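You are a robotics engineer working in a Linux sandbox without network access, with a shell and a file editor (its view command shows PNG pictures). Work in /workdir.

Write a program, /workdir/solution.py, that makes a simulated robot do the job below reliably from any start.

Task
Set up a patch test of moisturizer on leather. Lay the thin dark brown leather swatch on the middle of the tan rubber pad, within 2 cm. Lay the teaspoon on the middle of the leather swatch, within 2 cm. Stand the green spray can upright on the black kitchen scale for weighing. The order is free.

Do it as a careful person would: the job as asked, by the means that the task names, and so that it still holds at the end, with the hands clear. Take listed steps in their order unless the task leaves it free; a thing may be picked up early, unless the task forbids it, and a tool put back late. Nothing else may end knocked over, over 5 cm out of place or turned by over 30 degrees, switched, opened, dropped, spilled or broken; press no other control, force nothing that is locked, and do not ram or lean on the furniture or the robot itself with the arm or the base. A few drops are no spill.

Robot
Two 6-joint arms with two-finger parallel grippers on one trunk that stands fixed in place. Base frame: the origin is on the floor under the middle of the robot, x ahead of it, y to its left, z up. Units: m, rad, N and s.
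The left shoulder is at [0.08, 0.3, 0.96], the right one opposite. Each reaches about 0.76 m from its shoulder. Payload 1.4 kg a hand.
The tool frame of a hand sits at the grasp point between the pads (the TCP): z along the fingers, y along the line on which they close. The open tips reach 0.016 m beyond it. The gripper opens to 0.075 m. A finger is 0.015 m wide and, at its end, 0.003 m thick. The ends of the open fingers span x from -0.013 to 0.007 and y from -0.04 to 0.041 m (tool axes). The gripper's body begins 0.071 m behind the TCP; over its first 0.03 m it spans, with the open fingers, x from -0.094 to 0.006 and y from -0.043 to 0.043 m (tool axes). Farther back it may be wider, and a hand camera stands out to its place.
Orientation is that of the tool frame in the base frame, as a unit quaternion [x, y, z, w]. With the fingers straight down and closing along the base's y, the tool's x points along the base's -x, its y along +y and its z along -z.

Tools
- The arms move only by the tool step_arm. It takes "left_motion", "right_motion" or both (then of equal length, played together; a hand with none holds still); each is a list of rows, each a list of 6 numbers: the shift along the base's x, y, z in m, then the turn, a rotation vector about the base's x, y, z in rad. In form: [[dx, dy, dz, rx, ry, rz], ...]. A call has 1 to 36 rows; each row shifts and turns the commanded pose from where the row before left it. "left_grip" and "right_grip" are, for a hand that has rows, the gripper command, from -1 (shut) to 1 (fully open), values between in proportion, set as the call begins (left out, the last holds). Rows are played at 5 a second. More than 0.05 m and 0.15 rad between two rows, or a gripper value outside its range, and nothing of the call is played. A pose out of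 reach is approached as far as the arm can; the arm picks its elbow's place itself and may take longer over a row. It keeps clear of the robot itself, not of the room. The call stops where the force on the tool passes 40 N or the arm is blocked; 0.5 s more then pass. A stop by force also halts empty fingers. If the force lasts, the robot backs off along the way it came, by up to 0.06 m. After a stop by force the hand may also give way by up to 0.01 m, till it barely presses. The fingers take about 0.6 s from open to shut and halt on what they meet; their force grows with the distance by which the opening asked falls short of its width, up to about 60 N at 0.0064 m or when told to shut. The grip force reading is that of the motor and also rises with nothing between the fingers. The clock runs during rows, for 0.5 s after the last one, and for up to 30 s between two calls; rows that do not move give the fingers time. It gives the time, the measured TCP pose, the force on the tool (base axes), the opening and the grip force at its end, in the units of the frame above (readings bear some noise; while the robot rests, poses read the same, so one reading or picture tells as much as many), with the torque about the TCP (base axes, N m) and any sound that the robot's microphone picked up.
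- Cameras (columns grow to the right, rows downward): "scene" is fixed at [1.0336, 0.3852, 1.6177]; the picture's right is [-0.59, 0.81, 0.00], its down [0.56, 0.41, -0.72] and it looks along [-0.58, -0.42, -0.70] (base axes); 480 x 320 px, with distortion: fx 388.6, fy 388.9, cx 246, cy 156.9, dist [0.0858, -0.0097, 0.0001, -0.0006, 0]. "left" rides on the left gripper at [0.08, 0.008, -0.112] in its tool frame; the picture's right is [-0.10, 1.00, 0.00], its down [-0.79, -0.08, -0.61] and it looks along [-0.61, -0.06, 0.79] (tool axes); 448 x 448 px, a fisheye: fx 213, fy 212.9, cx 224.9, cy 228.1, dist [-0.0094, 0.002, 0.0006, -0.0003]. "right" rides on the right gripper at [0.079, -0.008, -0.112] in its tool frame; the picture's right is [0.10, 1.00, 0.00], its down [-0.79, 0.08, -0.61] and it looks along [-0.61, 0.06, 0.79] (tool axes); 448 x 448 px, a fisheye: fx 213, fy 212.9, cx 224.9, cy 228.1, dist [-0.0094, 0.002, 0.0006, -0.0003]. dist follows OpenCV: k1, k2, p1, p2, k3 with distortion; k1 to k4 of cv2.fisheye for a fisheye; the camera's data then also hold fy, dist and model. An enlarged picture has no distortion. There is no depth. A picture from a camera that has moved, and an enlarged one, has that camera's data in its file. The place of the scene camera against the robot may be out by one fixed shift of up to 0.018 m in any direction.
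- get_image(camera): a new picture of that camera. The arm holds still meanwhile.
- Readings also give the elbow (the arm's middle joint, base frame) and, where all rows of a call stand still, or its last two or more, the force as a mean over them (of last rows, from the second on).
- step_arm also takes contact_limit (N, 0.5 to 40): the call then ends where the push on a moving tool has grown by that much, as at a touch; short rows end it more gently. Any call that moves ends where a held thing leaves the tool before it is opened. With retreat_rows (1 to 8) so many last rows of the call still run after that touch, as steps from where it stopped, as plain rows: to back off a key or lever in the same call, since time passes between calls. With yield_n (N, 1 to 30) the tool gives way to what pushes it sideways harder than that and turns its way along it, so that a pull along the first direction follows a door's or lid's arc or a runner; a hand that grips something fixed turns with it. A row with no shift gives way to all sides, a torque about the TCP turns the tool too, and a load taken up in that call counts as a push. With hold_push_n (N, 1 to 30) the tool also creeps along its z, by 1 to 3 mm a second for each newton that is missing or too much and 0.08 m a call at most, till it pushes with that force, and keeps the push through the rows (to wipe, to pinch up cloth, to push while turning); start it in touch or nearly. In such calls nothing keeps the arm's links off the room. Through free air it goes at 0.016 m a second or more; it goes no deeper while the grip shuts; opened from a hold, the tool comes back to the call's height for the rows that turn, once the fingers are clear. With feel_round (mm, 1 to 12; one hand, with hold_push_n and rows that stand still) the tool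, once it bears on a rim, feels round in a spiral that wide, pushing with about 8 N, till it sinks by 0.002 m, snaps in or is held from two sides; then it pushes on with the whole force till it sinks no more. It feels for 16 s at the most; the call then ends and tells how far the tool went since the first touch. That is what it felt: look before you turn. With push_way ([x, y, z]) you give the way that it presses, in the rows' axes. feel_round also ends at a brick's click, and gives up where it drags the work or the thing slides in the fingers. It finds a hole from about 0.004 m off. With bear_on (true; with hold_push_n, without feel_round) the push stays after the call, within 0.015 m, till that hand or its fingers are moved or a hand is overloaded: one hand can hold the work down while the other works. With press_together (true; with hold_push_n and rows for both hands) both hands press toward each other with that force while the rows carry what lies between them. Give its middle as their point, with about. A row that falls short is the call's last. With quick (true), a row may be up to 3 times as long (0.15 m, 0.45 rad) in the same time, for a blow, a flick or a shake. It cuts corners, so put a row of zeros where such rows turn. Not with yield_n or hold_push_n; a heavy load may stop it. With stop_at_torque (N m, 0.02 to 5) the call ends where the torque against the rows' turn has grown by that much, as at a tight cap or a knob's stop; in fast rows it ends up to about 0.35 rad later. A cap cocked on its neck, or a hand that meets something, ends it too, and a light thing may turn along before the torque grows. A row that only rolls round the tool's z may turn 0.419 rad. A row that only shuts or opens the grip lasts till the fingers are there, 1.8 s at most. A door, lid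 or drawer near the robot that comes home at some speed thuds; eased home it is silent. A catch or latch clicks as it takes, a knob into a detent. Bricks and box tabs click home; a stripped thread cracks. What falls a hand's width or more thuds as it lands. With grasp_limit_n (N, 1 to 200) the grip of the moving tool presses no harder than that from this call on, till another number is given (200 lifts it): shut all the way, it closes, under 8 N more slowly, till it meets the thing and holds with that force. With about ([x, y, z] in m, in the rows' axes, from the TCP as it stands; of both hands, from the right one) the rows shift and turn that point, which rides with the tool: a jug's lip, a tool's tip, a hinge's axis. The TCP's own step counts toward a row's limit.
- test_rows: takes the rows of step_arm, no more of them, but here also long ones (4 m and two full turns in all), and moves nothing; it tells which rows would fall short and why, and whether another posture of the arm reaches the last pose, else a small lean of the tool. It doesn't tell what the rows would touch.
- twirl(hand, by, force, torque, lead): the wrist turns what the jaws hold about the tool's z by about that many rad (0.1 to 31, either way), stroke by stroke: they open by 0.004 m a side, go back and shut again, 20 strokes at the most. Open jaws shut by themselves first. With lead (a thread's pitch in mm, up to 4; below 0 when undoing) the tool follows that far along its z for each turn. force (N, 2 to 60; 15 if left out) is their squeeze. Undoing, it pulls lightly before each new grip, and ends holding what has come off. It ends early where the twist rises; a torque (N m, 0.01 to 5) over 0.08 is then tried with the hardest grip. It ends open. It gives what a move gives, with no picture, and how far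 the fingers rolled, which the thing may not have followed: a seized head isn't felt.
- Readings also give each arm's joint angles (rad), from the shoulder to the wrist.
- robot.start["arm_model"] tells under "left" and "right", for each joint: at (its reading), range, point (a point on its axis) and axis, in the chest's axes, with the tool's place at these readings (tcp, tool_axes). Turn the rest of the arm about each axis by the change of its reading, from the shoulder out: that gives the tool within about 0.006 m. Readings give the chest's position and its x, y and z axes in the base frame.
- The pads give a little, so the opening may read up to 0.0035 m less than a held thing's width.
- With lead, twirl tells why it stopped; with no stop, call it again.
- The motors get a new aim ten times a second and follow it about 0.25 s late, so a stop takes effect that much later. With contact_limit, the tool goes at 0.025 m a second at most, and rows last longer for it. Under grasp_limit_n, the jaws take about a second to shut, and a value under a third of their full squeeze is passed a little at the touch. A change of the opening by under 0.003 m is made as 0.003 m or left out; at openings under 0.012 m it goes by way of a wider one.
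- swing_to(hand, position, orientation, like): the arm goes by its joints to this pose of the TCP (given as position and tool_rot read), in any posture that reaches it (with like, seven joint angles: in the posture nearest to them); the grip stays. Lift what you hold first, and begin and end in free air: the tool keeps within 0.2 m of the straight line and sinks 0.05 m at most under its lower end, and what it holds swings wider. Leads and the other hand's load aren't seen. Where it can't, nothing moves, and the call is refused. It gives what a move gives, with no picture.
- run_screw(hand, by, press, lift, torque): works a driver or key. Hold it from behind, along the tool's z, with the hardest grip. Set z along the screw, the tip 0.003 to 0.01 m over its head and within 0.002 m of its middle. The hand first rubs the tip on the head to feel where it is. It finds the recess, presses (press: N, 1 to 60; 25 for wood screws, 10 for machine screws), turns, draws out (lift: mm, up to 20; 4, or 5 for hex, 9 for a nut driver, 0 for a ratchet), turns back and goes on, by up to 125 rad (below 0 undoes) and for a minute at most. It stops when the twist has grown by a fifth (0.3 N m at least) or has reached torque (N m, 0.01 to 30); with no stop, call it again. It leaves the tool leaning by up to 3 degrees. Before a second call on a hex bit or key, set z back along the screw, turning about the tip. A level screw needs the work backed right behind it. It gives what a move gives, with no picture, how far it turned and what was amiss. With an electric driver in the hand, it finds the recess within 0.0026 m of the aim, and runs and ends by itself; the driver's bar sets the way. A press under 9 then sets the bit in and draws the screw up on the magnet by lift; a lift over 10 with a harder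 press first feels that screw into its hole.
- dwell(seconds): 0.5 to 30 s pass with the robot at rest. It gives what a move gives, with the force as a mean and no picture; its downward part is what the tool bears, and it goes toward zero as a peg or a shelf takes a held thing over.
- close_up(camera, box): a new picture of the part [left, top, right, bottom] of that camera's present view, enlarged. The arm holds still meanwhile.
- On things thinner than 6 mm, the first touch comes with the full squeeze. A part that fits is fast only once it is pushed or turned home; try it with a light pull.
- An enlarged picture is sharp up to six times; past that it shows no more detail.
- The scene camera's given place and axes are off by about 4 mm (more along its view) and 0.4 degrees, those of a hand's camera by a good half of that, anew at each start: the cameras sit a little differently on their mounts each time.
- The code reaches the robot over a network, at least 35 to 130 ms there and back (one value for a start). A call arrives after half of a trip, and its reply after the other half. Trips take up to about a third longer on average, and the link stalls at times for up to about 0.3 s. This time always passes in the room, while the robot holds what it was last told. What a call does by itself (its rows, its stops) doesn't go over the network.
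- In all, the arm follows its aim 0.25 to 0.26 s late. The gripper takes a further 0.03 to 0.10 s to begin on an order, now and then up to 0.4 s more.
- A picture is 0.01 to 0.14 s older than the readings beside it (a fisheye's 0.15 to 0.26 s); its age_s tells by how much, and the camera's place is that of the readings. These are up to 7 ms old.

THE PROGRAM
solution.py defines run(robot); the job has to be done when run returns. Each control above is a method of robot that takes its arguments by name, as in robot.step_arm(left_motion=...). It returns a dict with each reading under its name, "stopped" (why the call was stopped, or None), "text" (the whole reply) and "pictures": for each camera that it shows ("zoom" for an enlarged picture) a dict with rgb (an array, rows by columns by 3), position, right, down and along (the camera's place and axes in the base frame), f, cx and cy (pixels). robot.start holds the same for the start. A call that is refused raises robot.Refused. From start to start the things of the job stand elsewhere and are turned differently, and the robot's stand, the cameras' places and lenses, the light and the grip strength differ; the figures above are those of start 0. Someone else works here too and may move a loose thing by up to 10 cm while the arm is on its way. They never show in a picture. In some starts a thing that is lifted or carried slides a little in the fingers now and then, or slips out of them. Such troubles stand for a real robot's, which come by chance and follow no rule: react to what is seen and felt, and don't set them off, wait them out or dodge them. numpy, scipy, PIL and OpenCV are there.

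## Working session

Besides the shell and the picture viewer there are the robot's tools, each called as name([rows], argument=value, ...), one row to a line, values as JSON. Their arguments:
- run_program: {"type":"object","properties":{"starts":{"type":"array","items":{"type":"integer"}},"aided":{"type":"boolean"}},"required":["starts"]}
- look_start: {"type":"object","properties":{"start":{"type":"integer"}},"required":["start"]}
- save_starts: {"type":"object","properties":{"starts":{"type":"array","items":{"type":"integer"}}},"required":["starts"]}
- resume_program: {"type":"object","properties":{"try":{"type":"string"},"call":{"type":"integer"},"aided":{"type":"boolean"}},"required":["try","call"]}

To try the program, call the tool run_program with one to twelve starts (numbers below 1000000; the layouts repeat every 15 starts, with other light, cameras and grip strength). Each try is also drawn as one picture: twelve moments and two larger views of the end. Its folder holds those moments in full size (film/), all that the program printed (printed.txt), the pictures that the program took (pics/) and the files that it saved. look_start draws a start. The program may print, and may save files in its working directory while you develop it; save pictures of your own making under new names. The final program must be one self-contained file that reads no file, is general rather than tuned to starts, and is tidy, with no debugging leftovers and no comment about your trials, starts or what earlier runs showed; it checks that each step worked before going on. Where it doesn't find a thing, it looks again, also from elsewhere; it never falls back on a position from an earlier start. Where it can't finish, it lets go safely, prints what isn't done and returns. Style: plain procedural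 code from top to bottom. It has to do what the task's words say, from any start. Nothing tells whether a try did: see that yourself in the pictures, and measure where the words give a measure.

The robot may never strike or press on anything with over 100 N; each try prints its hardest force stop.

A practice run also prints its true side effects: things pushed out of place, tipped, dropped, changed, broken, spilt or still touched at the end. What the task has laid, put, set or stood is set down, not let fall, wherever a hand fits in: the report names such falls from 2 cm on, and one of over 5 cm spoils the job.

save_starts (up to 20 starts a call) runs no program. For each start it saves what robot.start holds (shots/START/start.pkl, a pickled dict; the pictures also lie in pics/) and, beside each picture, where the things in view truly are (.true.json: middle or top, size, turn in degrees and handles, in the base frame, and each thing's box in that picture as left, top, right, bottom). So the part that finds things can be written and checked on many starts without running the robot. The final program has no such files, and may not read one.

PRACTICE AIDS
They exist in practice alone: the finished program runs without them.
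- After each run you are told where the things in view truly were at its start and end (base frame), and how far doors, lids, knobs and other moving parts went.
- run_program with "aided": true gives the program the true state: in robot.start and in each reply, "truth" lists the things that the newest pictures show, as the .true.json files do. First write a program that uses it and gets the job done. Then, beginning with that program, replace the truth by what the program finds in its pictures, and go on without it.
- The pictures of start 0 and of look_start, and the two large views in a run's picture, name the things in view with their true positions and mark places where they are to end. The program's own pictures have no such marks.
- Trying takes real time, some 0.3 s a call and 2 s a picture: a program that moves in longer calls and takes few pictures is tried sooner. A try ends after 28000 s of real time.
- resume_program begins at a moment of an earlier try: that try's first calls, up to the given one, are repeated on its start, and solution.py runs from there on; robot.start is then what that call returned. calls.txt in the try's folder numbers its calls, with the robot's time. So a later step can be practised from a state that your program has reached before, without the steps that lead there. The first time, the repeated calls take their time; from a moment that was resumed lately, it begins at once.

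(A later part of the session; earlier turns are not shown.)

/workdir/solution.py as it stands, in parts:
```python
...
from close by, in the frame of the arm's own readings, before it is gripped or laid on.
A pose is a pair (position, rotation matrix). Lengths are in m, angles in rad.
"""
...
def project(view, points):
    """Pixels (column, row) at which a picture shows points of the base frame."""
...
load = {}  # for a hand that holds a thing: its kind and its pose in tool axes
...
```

View /workdir/dev/m.png

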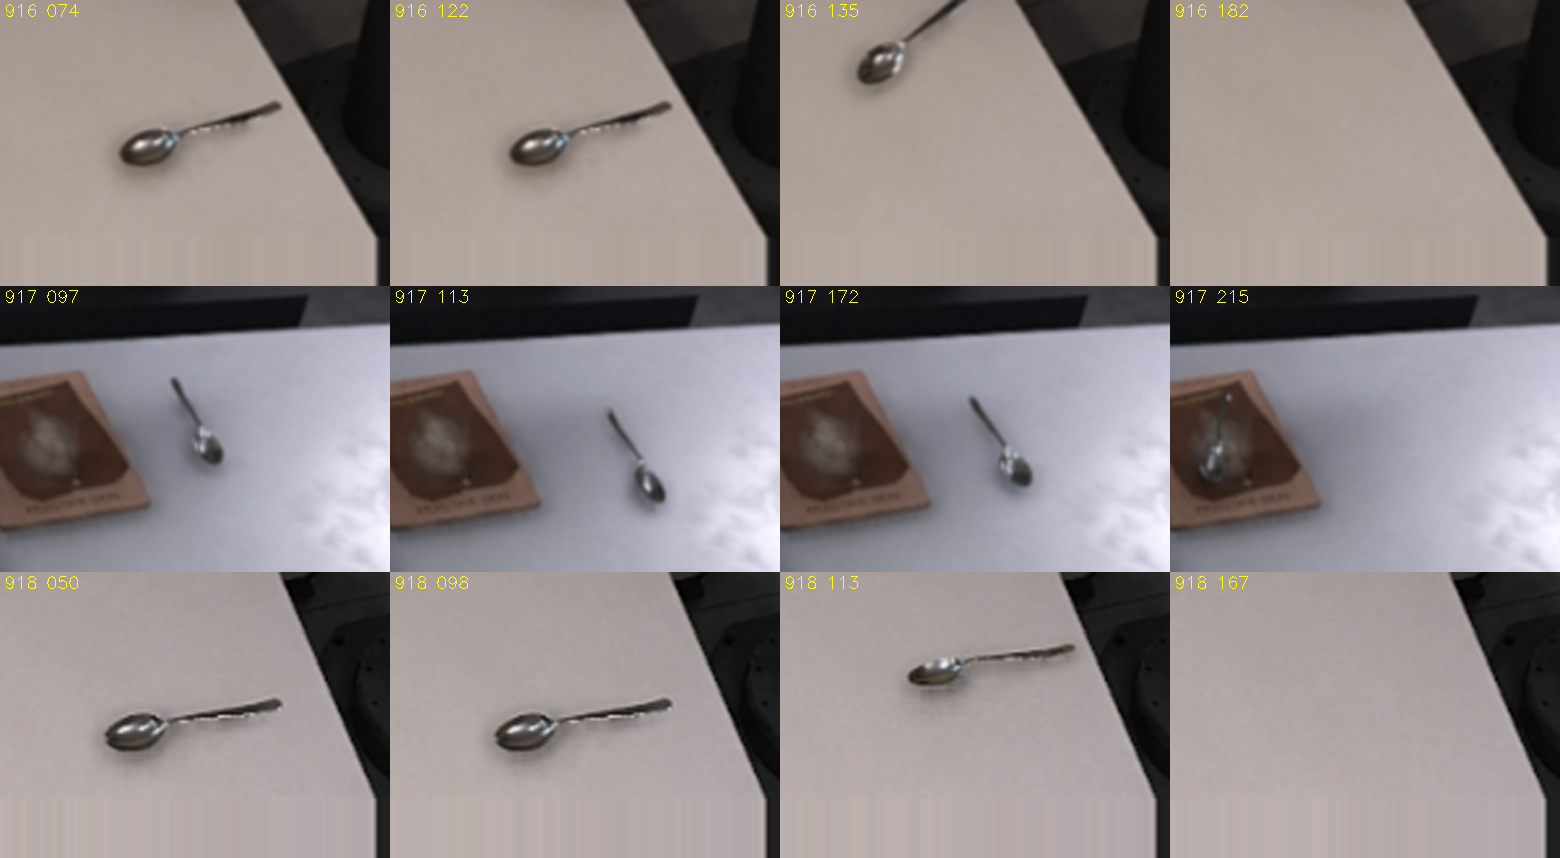

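View /workdir/runs/061_start917/film.png

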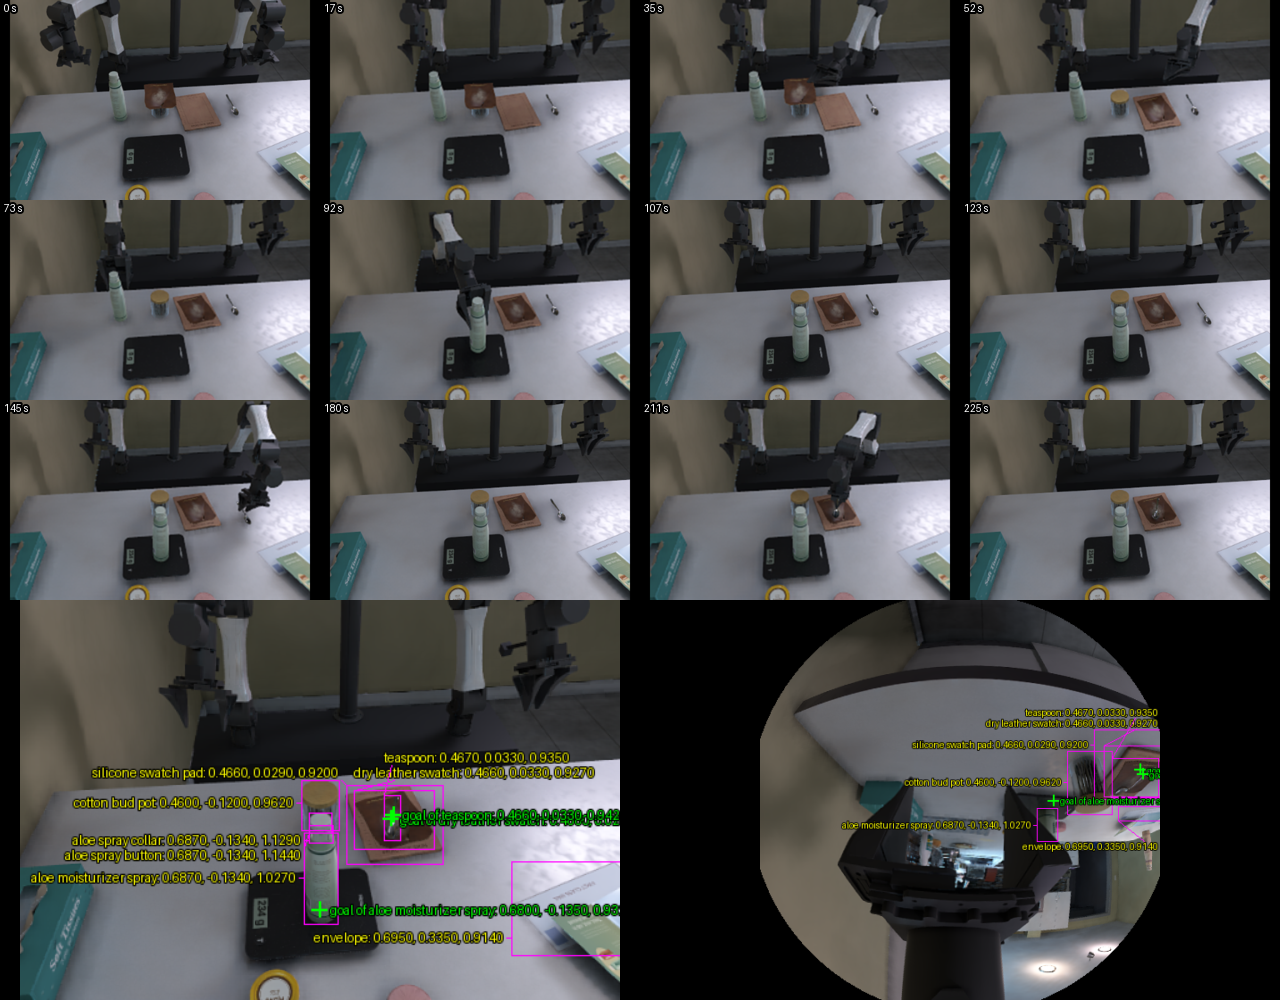

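run_program(starts=[923,924,925,926,927,928,929,930,931,932,937,938])

```text
start 923: the program ran to its end; ended at 294 s after 240 calls; force stops 0; side effects: none; picture: runs/062_start923/film.png
truly, at the start (base frame, m): dry leather swatch middle [0.61, -0.17, 1.01], turned -90.0 degrees; silicone swatch pad middle [0.558, 0.035, 0.92], turned 111.0 degrees; teaspoon middle [0.609, 0.298, 0.921], turned 0.0 degrees; aloe moisturizer spray middle [0.57, -0.382, 1.009], turned 98.0 degrees; kitchen scale pan top [0.83, -0.163, 0.932], turned 0.0 degrees; cotton bud pot middle [0.61, -0.17, 0.961], turned -90.0 degrees; aloe spray collar middle [0.57, -0.382, 1.111], turned to 0.0 degrees (shut 0.0, open 35.0); aloe spray button middle [0.57, -0.382, 1.126], slid to -0.0 (shut 0.0, open 0.004); envelope middle [0.845, 0.285, 0.914], its own corners [[0.755, 0.38, 0.914], [0.837, 0.154, 0.917], [0.935, 0.19, 0.917], [0.853, 0.416, 0.914]], 100% lying open; kitchen scale middle [0.83, -0.181, 0.923], turned 0.0 degrees
truly, at the end (base frame, m): dry leather swatch middle [0.558, 0.034, 0.927], turned -63.0 degrees; silicone swatch pad middle [0.558, 0.035, 0.92], turned 111.0 degrees; teaspoon middle [0.561, 0.032, 0.935], turned -8.0 degrees; aloe moisturizer spray middle [0.811, -0.168, 1.027], turned 131.0 degrees; kitchen scale pan top [0.83, -0.163, 0.932], turned 0.0 degrees; cotton bud pot middle [0.61, -0.17, 0.962], turned -90.0 degrees
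truly, parts that move: aloe spray collar turns from 0 (shut) to 35 (open) degrees: 0 at the start, 0 to 0 on the way, 0 at the end; aloe spray button slides from 0 (shut) to 4 (open) mm: -0 at the start, -0 to -0 on the way, -0 at the end; kitchen scale tare button slides from 0 (shut) to 2 (open) mm: -0 at the start, -0 to -0 on the way, -0 at the end
the left hand does not see the spoon where it should be

start 924: the program ran to its end; ended at 222 s after 171 calls; force stops 0; side effects: none; picture: runs/062_start924/film.png
truly, at the start (base frame, m): dry leather swatch middle [0.51, -0.07, 1.01], turned -90.0 degrees; silicone swatch pad middle [0.512, 0.235, 0.92], turned -67.0 degrees; teaspoon middle [0.44, 0.449, 0.921], turned 0.0 degrees; aloe moisturizer spray middle [0.569, -0.302, 1.009], turned -76.0 degrees; kitchen scale pan top [0.73, 0.011, 0.932], turned 0.0 degrees; aloe spray collar middle [0.569, -0.302, 1.111], turned to 0.0 degrees (shut 0.0, open 35.0); aloe spray button middle [0.569, -0.302, 1.126], slid to -0.0 (shut 0.0, open 0.004); cotton bud pot middle [0.51, -0.07, 0.961], turned -90.0 degrees
truly, at the end (base frame, m): dry leather swatch middle [0.516, 0.237, 0.927], turned -69.0 degrees; silicone swatch pad middle [0.512, 0.235, 0.92], turned -67.0 degrees; teaspoon middle [0.515, 0.238, 0.935], turned -8.0 degrees; aloe moisturizer spray middle [0.724, 0.004, 1.027], turned -37.0 degrees; kitchen scale pan top [0.73, 0.011, 0.932], turned 0.0 degrees; cotton bud pot middle [0.51, -0.07, 0.962], turned -90.0 degrees
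truly, parts that move: aloe spray collar turns from 0 (shut) to 35 (open) degrees: 0 at the start, 0 to 0 on the way, 0 at the end; aloe spray button slides from 0 (shut) to 4 (open) mm: -0 at the start, -0 to -0 on the way, -0 at the end; kitchen scale tare button slides from 0 (shut) to 2 (open) mm: -0 at the start, -0 to -0 on the way, -0 at the end
the can has slid down in the fingers

start 925: the program ran to its end; ended at 178 s after 127 calls; force stops 0; side effects: none; picture: runs/062_start925/film.png
truly, at the start (base frame, m): dry leather swatch middle [0.61, -0.07, 1.01], turned -90.0 degrees; silicone swatch pad middle [0.528, 0.122, 0.92], turned 93.0 degrees; teaspoon middle [0.522, 0.234, 0.921], turned 0.0 degrees; aloe moisturizer spray middle [0.688, -0.257, 1.009], turned 15.0 degrees; kitchen scale pan top [0.764, -0.032, 0.932], turned 0.0 degrees; cotton bud pot middle [0.61, -0.07, 0.961], turned -90.0 degrees; aloe spray collar middle [0.688, -0.257, 1.111], turned to 0.0 degrees (shut 0.0, open 35.0); aloe spray button middle [0.688, -0.257, 1.126], slid to -0.0 (shut 0.0, open 0.004); kitchen scale middle [0.764, -0.05, 0.923], turned 0.0 degrees
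truly, at the end (base frame, m): dry leather swatch middle [0.529, 0.127, 0.927], turned -87.0 degrees; silicone swatch pad middle [0.528, 0.122, 0.92], turned 93.0 degrees; teaspoon middle [0.531, 0.126, 0.935], turned -19.0 degrees; aloe moisturizer spray middle [0.761, -0.049, 1.027], turned 54.0 degrees; kitchen scale pan top [0.764, -0.032, 0.932], turned 0.0 degrees; cotton bud pot middle [0.61, -0.07, 0.962], turned -90.0 degrees
truly, parts that move: aloe spray collar turns from 0 (shut) to 35 (open) degrees: 0 at the start, 0 to 0 on the way, 0 at the end; aloe spray button slides from 0 (shut) to 4 (open) mm: -0 at the start, -0 to -0 on the way, -0 at the end; kitchen scale tare button slides from 0 (shut) to 2 (open) mm: -0 at the start, -0 to -0 on the way, -0 at the end

start 926: the program ran to its end; ended at 198 s after 146 calls; force stops 0; side effects: none; picture: runs/062_start926/film.png
truly, at the start (base frame, m): dry leather swatch middle [0.61, -0.17, 1.01], turned -90.0 degrees; silicone swatch pad middle [0.552, 0.13, 0.92], turned 92.0 degrees; teaspoon middle [0.526, 0.309, 0.921], turned 0.0 degrees; aloe moisturizer spray middle [0.559, -0.279, 1.009], turned 1.0 degrees; kitchen scale pan top [0.796, -0.132, 0.932], turned 0.0 degrees; cotton bud pot middle [0.61, -0.17, 0.961], turned -90.0 degrees; aloe spray collar middle [0.559, -0.279, 1.111], turned to 0.0 degrees (shut 0.0, open 35.0); aloe spray button middle [0.559, -0.279, 1.126], slid to -0.0 (shut 0.0, open 0.004)
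truly, at the end (base frame, m): dry leather swatch middle [0.556, 0.136, 0.927], turned -83.0 degrees; silicone swatch pad middle [0.552, 0.13, 0.92], turned 92.0 degrees; teaspoon middle [0.555, 0.133, 0.935], turned -19.0 degrees; aloe moisturizer spray middle [0.785, -0.154, 1.027], turned 32.0 degrees; kitchen scale pan top [0.796, -0.132, 0.932], turned 0.0 degrees; cotton bud pot middle [0.61, -0.17, 0.962], turned -90.0 degrees
truly, parts that move: aloe spray collar turns from 0 (shut) to 35 (open) degrees: 0 at the start, 0 to 0 on the way, 0 at the end; aloe spray button slides from 0 (shut) to 4 (open) mm: -0 at the start, -0 to -0 on the way, -0 at the end; kitchen scale tare button slides from 0 (shut) to 2 (open) mm: -0 at the start, -0 to -0 on the way, -0 at the end
the left hand does not see the spoon where it should be

start 927: the program ran to its end; ended at 166 s after 125 calls; force stops 0; side effects: none; picture: runs/062_start927/film.png
truly, at the start (base frame, m): dry leather swatch middle [0.61, -0.07, 1.01], turned -90.0 degrees; silicone swatch pad middle [0.54, 0.207, 0.92], turned 152.0 degrees; teaspoon middle [0.588, 0.42, 0.921], turned 0.0 degrees; aloe moisturizer spray middle [0.646, -0.329, 1.009], turned 152.0 degrees; kitchen scale pan top [0.761, -0.032, 0.932], turned 0.0 degrees; cotton bud pot middle [0.61, -0.07, 0.961], turned -90.0 degrees; aloe spray collar middle [0.646, -0.329, 1.111], turned to 0.0 degrees (shut 0.0, open 35.0); aloe spray button middle [0.646, -0.329, 1.126], slid to -0.0 (shut 0.0, open 0.004); kitchen scale middle [0.761, -0.05, 0.923], turned 0.0 degrees
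truly, at the end (base frame, m): dry leather swatch middle [0.54, 0.205, 0.927], turned -57.0 degrees; silicone swatch pad middle [0.54, 0.207, 0.92], turned 152.0 degrees; teaspoon middle [0.541, 0.208, 0.935], turned 0.0 degrees; aloe moisturizer spray middle [0.743, -0.067, 1.027], turned -164.0 degrees; kitchen scale pan top [0.761, -0.032, 0.932], turned 0.0 degrees; cotton bud pot middle [0.61, -0.07, 0.962], turned -90.0 degrees
truly, parts that move: aloe spray collar turns from 0 (shut) to 35 (open) degrees: 0 at the start, 0 to 0 on the way, 0 at the end; aloe spray button slides from 0 (shut) to 4 (open) mm: -0 at the start, -0 to -0 on the way, -0 at the end; kitchen scale tare button slides from 0 (shut) to 2 (open) mm: -0 at the start, -0 to -0 on the way, -0 at the end

start 928: the program ran to its end; ended at 164 s after 130 calls; force stops 0; side effects: none; picture: runs/062_start928/film.png
truly, at the start (base frame, m): dry leather swatch middle [0.46, -0.07, 1.01], turned -90.0 degrees; silicone swatch pad middle [0.455, 0.137, 0.92], turned 102.0 degrees; teaspoon middle [0.459, 0.371, 0.921], turned 0.0 degrees; aloe moisturizer spray middle [0.41, -0.192, 1.009], turned -149.0 degrees; kitchen scale pan top [0.68, -0.065, 0.932], turned 0.0 degrees; aloe spray collar middle [0.41, -0.192, 1.111], turned to 0.0 degrees (shut 0.0, open 35.0); aloe spray button middle [0.41, -0.192, 1.126], slid to -0.0 (shut 0.0, open 0.004); cotton bud pot middle [0.46, -0.07, 0.961], turned -90.0 degrees; envelope middle [0.695, 0.385, 0.914], its own corners [[0.605, 0.48, 0.914], [0.687, 0.254, 0.917], [0.785, 0.29, 0.917], [0.703, 0.516, 0.914]], 100% lying open
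truly, at the end (base frame, m): dry leather swatch middle [0.454, 0.134, 0.927], turned -63.0 degrees; silicone swatch pad middle [0.455, 0.137, 0.92], turned 102.0 degrees; teaspoon middle [0.453, 0.133, 0.935], turned -10.0 degrees; aloe moisturizer spray middle [0.683, -0.065, 1.027], turned -146.0 degrees; kitchen scale pan top [0.68, -0.065, 0.932], turned 0.0 degrees; cotton bud pot middle [0.46, -0.07, 0.962], turned -90.0 degrees; envelope middle [0.695, 0.385, 0.914], its own corners [[0.605, 0.48, 0.914], [0.687, 0.254, 0.917], [0.785, 0.29, 0.917], [0.703, 0.516, 0.914]], 100% lying open
truly, parts that move: aloe spray collar turns from 0 (shut) to 35 (open) degrees: 0 at the start, 0 to 0 on the way, 0 at the end; aloe spray button slides from 0 (shut) to 4 (open) mm: -0 at the start, -0 to -0 on the way, -0 at the end; kitchen scale tare button slides from 0 (shut) to 2 (open) mm: -0 at the start, -0 to -0 on the way, -0 at the end

start 929: the program ran to its end; ended at 191 s after 158 calls; force stops 0; side effects: none; picture: runs/062_start929/film.png
truly, at the start (base frame, m): dry leather swatch middle [0.46, -0.22, 1.01], turned -90.0 degrees; silicone swatch pad middle [0.466, -0.006, 0.92], turned 126.0 degrees; teaspoon middle [0.483, 0.19, 0.921], turned 0.0 degrees; aloe moisturizer spray middle [0.444, -0.46, 1.009], turned 70.0 degrees; kitchen scale pan top [0.68, -0.231, 0.932], turned 0.0 degrees; aloe spray collar middle [0.444, -0.46, 1.111], turned to 0.0 degrees (shut 0.0, open 35.0); aloe spray button middle [0.444, -0.46, 1.126], slid to -0.0 (shut 0.0, open 0.004); cotton bud pot middle [0.46, -0.22, 0.961], turned -90.0 degrees; envelope middle [0.695, 0.235, 0.914], its own corners [[0.605, 0.33, 0.914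], [0.687, 0.104, 0.917], [0.785, 0.14, 0.917], [0.703, 0.366, 0.914]], 100% lying open
truly, at the end (base frame, m): dry leather swatch middle [0.463, -0.012, 0.927], turned -68.0 degrees; silicone swatch pad middle [0.466, -0.006, 0.92], turned 126.0 degrees; teaspoon middle [0.471, -0.014, 0.935], turned -6.0 degrees; aloe moisturizer spray middle [0.683, -0.237, 1.027], turned 101.0 degrees; kitchen scale pan top [0.68, -0.231, 0.932], turned 0.0 degrees; cotton bud pot middle [0.46, -0.22, 0.962], turned -90.0 degrees; aloe spray collar middle [0.683, -0.237, 1.129], turned to 0.0 degrees (shut 0.0, open 35.0); aloe spray button middle [0.683, -0.237, 1.144], slid to -0.0 (shut 0.0, open 0.004); kitchen scale middle [0.68, -0.249, 0.923], turned 0.0 degrees; envelope middle [0.695, 0.235, 0.914], its own corners [[0.605, 0.33, 0.914], [0.687, 0.104, 0.917], [0.785, 0.14, 0.917], [0.703, 0.366, 0.914]], 100% lying open
truly, parts that move: aloe spray collar turns from 0 (shut) to 35 (open) degrees: 0 at the start, 0 to 0 on the way, 0 at the end; aloe spray button slides from 0 (shut) to 4 (open) mm: -0 at the start, -0 to -0 on the way, -0 at the end; kitchen scale tare button slides from 0 (shut) to 2 (open) mm: -0 at the start, -0 to -0 on the way, -0 at the end
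the spoon has slipped out of the left hand

start 930: the program ran to its end; ended at 160 s after 124 calls; force stops 0; side effects: none; picture: runs/062_start930/film.png
truly, at the start (base frame, m): dry leather swatch middle [0.61, -0.07, 1.01], turned -90.0 degrees; silicone swatch pad middle [0.522, 0.104, 0.92], turned 172.0 degrees; teaspoon middle [0.616, 0.264, 0.921], turned 0.0 degrees; aloe moisturizer spray middle [0.666, -0.235, 1.009], turned 87.0 degrees; kitchen scale pan top [0.744, -0.032, 0.932], turned 0.0 degrees; cotton bud pot middle [0.61, -0.07, 0.961], turned -90.0 degrees; aloe spray collar middle [0.666, -0.235, 1.111], turned to 0.0 degrees (shut 0.0, open 35.0); aloe spray button middle [0.666, -0.235, 1.126], slid to -0.0 (shut 0.0, open 0.004); kitchen scale middle [0.744, -0.05, 0.923], turned 0.0 degrees; kitchen scale tare button middle [0.799, -0.136, 0.933], slid to -0.0 (shut 0.0, open 0.002)
truly, at the end (base frame, m): dry leather swatch middle [0.523, 0.107, 0.927], turned -66.0 degrees; silicone swatch pad middle [0.522, 0.104, 0.92], turned 172.0 degrees; teaspoon middle [0.525, 0.106, 0.935], turned 0.0 degrees; aloe moisturizer spray middle [0.733, -0.052, 1.027], turned 127.0 degrees; kitchen scale pan top [0.744, -0.032, 0.932], turned 0.0 degrees; cotton bud pot middle [0.61, -0.07, 0.962], turned -90.0 degrees
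truly, parts that move: aloe spray collar turns from 0 (shut) to 35 (open) degrees: 0 at the start, 0 to 0 on the way, 0 at the end; aloe spray button slides from 0 (shut) to 4 (open) mm: -0 at the start, -0 to -0 on the way, -0 at the end; kitchen scale tare button slides from 0 (shut) to 2 (open) mm: -0 at the start, -0 to -0 on the way, -0 at the end

start 931: the program ran to its end; ended at 187 s after 152 calls; force stops 0; side effects: none; picture: runs/062_start931/film.png
truly, at the start (base frame, m): dry leather swatch middle [0.61, -0.17, 1.01], turned -90.0 degrees; silicone swatch pad middle [0.549, 0.004, 0.92], turned -38.0 degrees; teaspoon middle [0.533, 0.32, 0.921], turned 0.0 degrees; aloe moisturizer spray middle [0.683, -0.366, 1.009], turned 10.0 degrees; kitchen scale pan top [0.782, -0.132, 0.932], turned 0.0 degrees; cotton bud pot middle [0.61, -0.17, 0.961], turned -90.0 degrees; aloe spray collar middle [0.683, -0.366, 1.111], turned to 0.0 degrees (shut 0.0, open 35.0); aloe spray button middle [0.683, -0.366, 1.126], slid to -0.0 (shut 0.0, open 0.004); kitchen scale middle [0.782, -0.15, 0.923], turned 0.0 degrees; kitchen scale tare button middle [0.837, -0.236, 0.933], slid to -0.0 (shut 0.0, open 0.002); envelope middle [0.845, 0.285, 0.914], its own corners [[0.755, 0.38, 0.914], [0.837, 0.154, 0.917], [0.935, 0.19, 0.917], [0.853, 0.416, 0.914]], 100% lying open
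truly, at the end (base frame, m): dry leather swatch middle [0.548, 0.002, 0.927], turned -64.0 degrees; silicone swatch pad middle [0.549, 0.004, 0.92], turned -38.0 degrees; teaspoon middle [0.55, -0.003, 0.935], turned -9.0 degrees; aloe moisturizer spray middle [0.766, -0.164, 1.027], turned 57.0 degrees; kitchen scale pan top [0.782, -0.132, 0.932], turned 0.0 degrees; cotton bud pot middle [0.61, -0.17, 0.962], turned -90.0 degrees
truly, parts that move: aloe spray collar turns from 0 (shut) to 35 (open) degrees: 0 at the start, 0 to 0 on the way, 0 at the end; aloe spray button slides from 0 (shut) to 4 (open) mm: -0 at the start, -0 to -0 on the way, -0 at the end; kitchen scale tare button slides from 0 (shut) to 2 (open) mm: -0 at the start, -0 to -0 on the way, -0 at the end

start 932: the program ran to its end; ended at 165 s after 122 calls; force stops 0; side effects: none; picture: runs/062_start932/film.png
truly, at the start (base frame, m): dry leather swatch middle [0.46, -0.12, 1.01], turned -90.0 degrees; silicone swatch pad middle [0.466, 0.029, 0.92], turned 97.0 degrees; teaspoon middle [0.442, 0.189, 0.921], turned 0.0 degrees; aloe moisturizer spray middle [0.473, -0.283, 1.009], turned -141.0 degrees; kitchen scale pan top [0.68, -0.135, 0.932], turned 0.0 degrees; aloe spray collar middle [0.473, -0.283, 1.111], turned to 0.0 degrees (shut 0.0, open 35.0); aloe spray button middle [0.473, -0.283, 1.126], slid to -0.0 (shut 0.0, open 0.004); envelope middle [0.695, 0.335, 0.914], its own corners [[0.605, 0.43, 0.914], [0.687, 0.204, 0.917], [0.785, 0.24, 0.917], [0.703, 0.466, 0.914]], 100% lying open; cotton bud pot middle [0.46, -0.12, 0.961], turned -90.0 degrees
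truly, at the end (base frame, m): dry leather swatch middle [0.469, 0.033, 0.927], turned -73.0 degrees; silicone swatch pad middle [0.466, 0.029, 0.92], turned 97.0 degrees; teaspoon middle [0.463, 0.036, 0.935], turned -19.0 degrees; aloe moisturizer spray middle [0.678, -0.14, 1.027], turned -130.0 degrees; kitchen scale pan top [0.68, -0.135, 0.932], turned 0.0 degrees; cotton bud pot middle [0.46, -0.12, 0.962], turned -90.0 degrees; aloe spray collar middle [0.678, -0.14, 1.129], turned to 0.0 degrees (shut 0.0, open 35.0); aloe spray button middle [0.678, -0.14, 1.144], slid to -0.0 (shut 0.0, open 0.004); envelope middle [0.695, 0.335, 0.914], its own corners [[0.605, 0.43, 0.914], [0.687, 0.204, 0.917], [0.785, 0.24, 0.917], [0.703, 0.466, 0.914]], 100% lying open
truly, parts that move: aloe spray collar turns from 0 (shut) to 35 (open) degrees: 0 at the start, 0 to 0 on the way, 0 at the end; aloe spray button slides from 0 (shut) to 4 (open) mm: -0 at the start, -0 to -0 on the way, -0 at the end; kitchen scale tare button slides from 0 (shut) to 2 (open) mm: -0 at the start, -0 to -0 on the way, -0 at the end

start 937: the program ran to its end; ended at 204 s after 151 calls; force stops 0; side effects: none; picture: runs/062_start937/film.png
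truly, at the start (base frame, m): dry leather swatch middle [0.61, -0.27, 1.01], turned -90.0 degrees; silicone swatch pad middle [0.549, -0.07, 0.92], turned 80.0 degrees; teaspoon middle [0.561, 0.15, 0.921], turned 0.0 degrees; aloe moisturizer spray middle [0.612, -0.43, 1.009], turned 142.0 degrees; kitchen scale pan top [0.83, -0.186, 0.932], turned 0.0 degrees; cotton bud pot middle [0.61, -0.27, 0.961], turned -90.0 degrees; aloe spray collar middle [0.612, -0.43, 1.111], turned to 0.0 degrees (shut 0.0, open 35.0); aloe spray button middle [0.612, -0.43, 1.126], slid to -0.0 (shut 0.0, open 0.004); kitchen scale middle [0.83, -0.204, 0.923], turned 0.0 degrees
truly, at the end (base frame, m): dry leather swatch middle [0.55, -0.068, 0.927], turned -91.0 degrees; silicone swatch pad middle [0.549, -0.07, 0.92], turned 80.0 degrees; teaspoon middle [0.558, -0.074, 0.935], turned -28.0 degrees; aloe moisturizer spray middle [0.813, -0.191, 1.027], turned 156.0 degrees; kitchen scale pan top [0.83, -0.186, 0.932], turned 0.0 degrees; cotton bud pot middle [0.61, -0.27, 0.962], turned -90.0 degrees
truly, parts that move: aloe spray collar turns from 0 (shut) to 35 (open) degrees: 0 at the start, 0 to 0 on the way, 0 at the end; aloe spray button slides from 0 (shut) to 4 (open) mm: -0 at the start, -0 to -0 on the way, -0 at the end; kitchen scale tare button slides from 0 (shut) to 2 (open) mm: -0 at the start, -0 to -0 on the way, -0 at the end
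the left hand does not see the spoon where it should be

start 938: the program ran to its end; ended at 171 s after 125 calls; force stops 0; side effects: none; picture: runs/062_start938/film.png
truly, at the start (base frame, m): dry leather swatch middle [0.61, -0.17, 1.01], turned -90.0 degrees; silicone swatch pad middle [0.558, 0.035, 0.92], turned 111.0 degrees; teaspoon middle [0.609, 0.298, 0.921], turned 0.0 degrees; aloe moisturizer spray middle [0.57, -0.382, 1.009], turned 98.0 degrees; kitchen scale pan top [0.83, -0.163, 0.932], turned 0.0 degrees; cotton bud pot middle [0.61, -0.17, 0.961], turned -90.0 degrees; aloe spray collar middle [0.57, -0.382, 1.111], turned to 0.0 degrees (shut 0.0, open 35.0); aloe spray button middle [0.57, -0.382, 1.126], slid to -0.0 (shut 0.0, open 0.004); envelope middle [0.845, 0.285, 0.914], its own corners [[0.755, 0.38, 0.914], [0.837, 0.154, 0.917], [0.935, 0.19, 0.917], [0.853, 0.416, 0.914]], 100% lying open
truly, at the end (base frame, m): dry leather swatch middle [0.56, 0.039, 0.927], turned -69.0 degrees; silicone swatch pad middle [0.558, 0.035, 0.92], turned 111.0 degrees; teaspoon middle [0.565, 0.035, 0.935], turned -8.0 degrees; aloe moisturizer spray middle [0.79, -0.167, 1.027], turned 131.0 degrees; kitchen scale pan top [0.83, -0.163, 0.932], turned 0.0 degrees; cotton bud pot middle [0.61, -0.17, 0.962], turned -90.0 degrees
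truly, parts that move: aloe spray collar turns from 0 (shut) to 35 (open) degrees: 0 at the start, 0 to 0 on the way, 0 at the end; aloe spray button slides from 0 (shut) to 4 (open) mm: -0 at the start, -0 to -0 on the way, -0 at the end; kitchen scale tare button slides from 0 (shut) to 2 (open) mm: -0 at the start, -0 to -0 on the way, -0 at the end
```

```bash
cd /workdir && cmp solution.py dev/final_v7.py && cmp solution.py runs/062_start938/solution.py && echo same; grep -n "open(\|truth\|pickle\|TODO" solution.py; python3 - <<'E'
import glob,cv2,numpy as np,json
exec(open('/workdir/dev/final_v7.py').read())
rows=[]
for s,p in ((923,[0.609,0.298,0.921]),(926,[0.526,0.309,0.921]),(937,[0.561,0.15,0.921])):
    ims=[]
    for f in sorted(glob.glob(f'runs/062_start{s}/pics/*_scene.png'))[-4:]:
        j=json.load(open(f[:-3]+'json')); j={k:np.array(v) if k in('position','right','down','along') else v for k,v in j.items()}
        im=cv2.imread(f); u=project(j,np.array(p)); c=cv2.getRectSubPix(im,(150,110),(float(u[0]),float(u[1]))); c=cv2.resize(c,None,fx=2.2,fy=2.2,interpolation=cv2.INTER_CUBIC)
        cv2.putText(c,f'{s} {f[-13:-10]}',(4,16),0,.55,(0,255,255),1); ims.append(c)
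    rows.append(np.hstack(ims))
cv2.imwrite('dev/m.png',np.vstack(rows))
E
```

```text
same
```

View /workdir/dev/m.png

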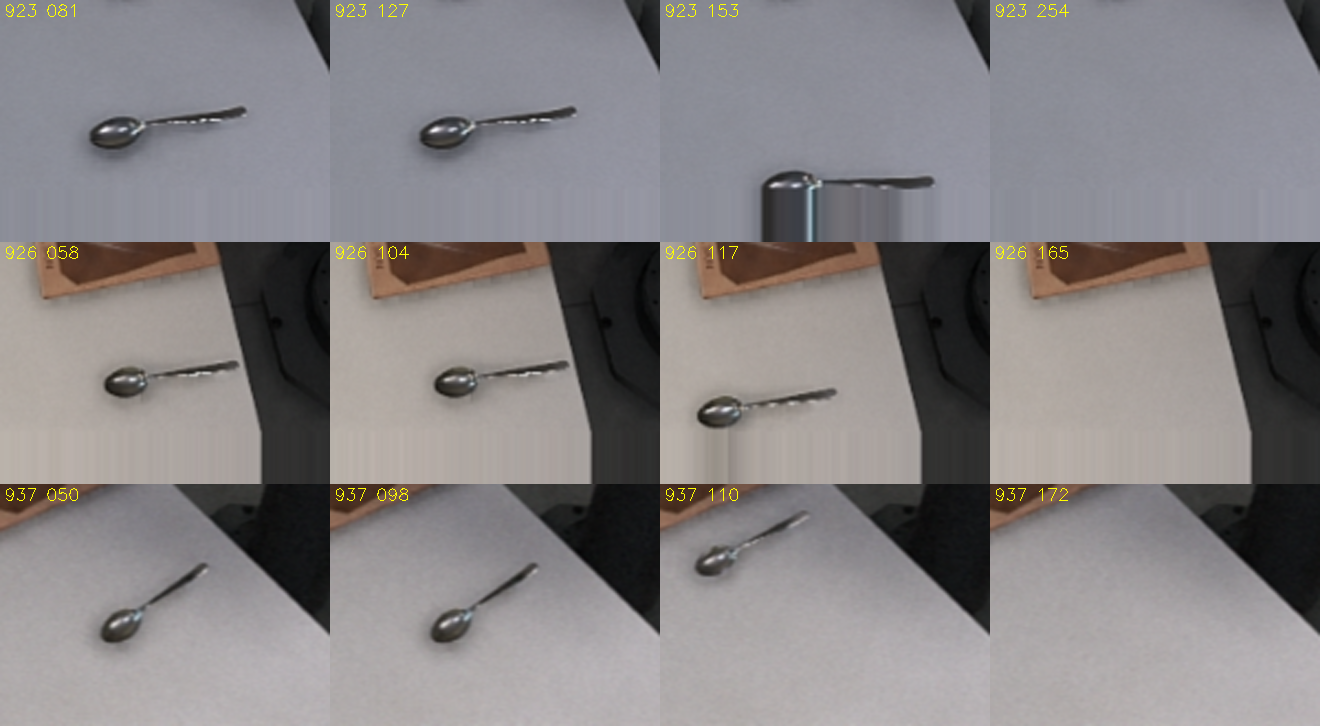

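View /workdir/runs/062_start923/film.png

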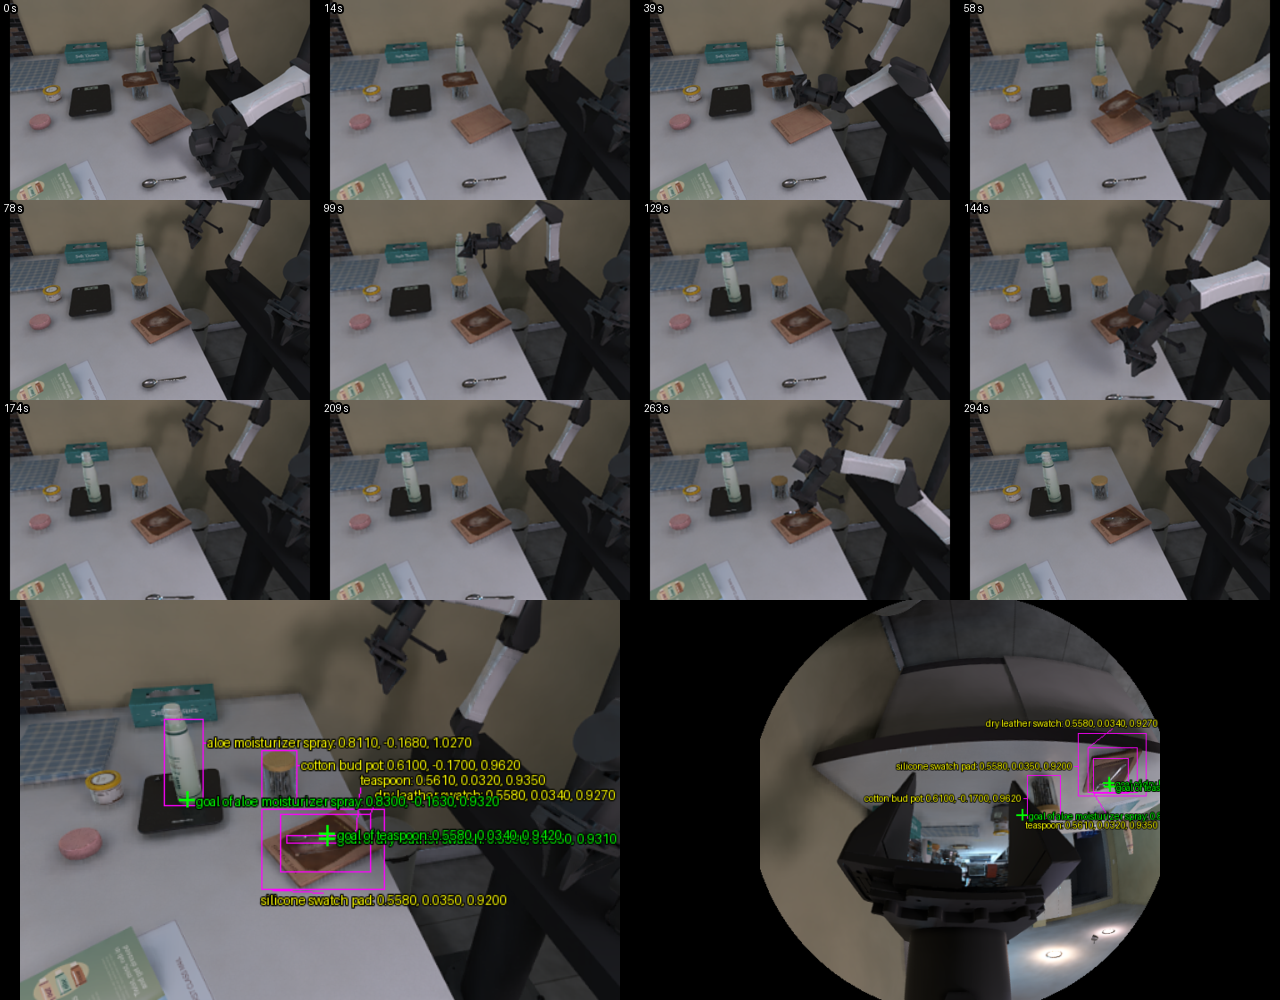

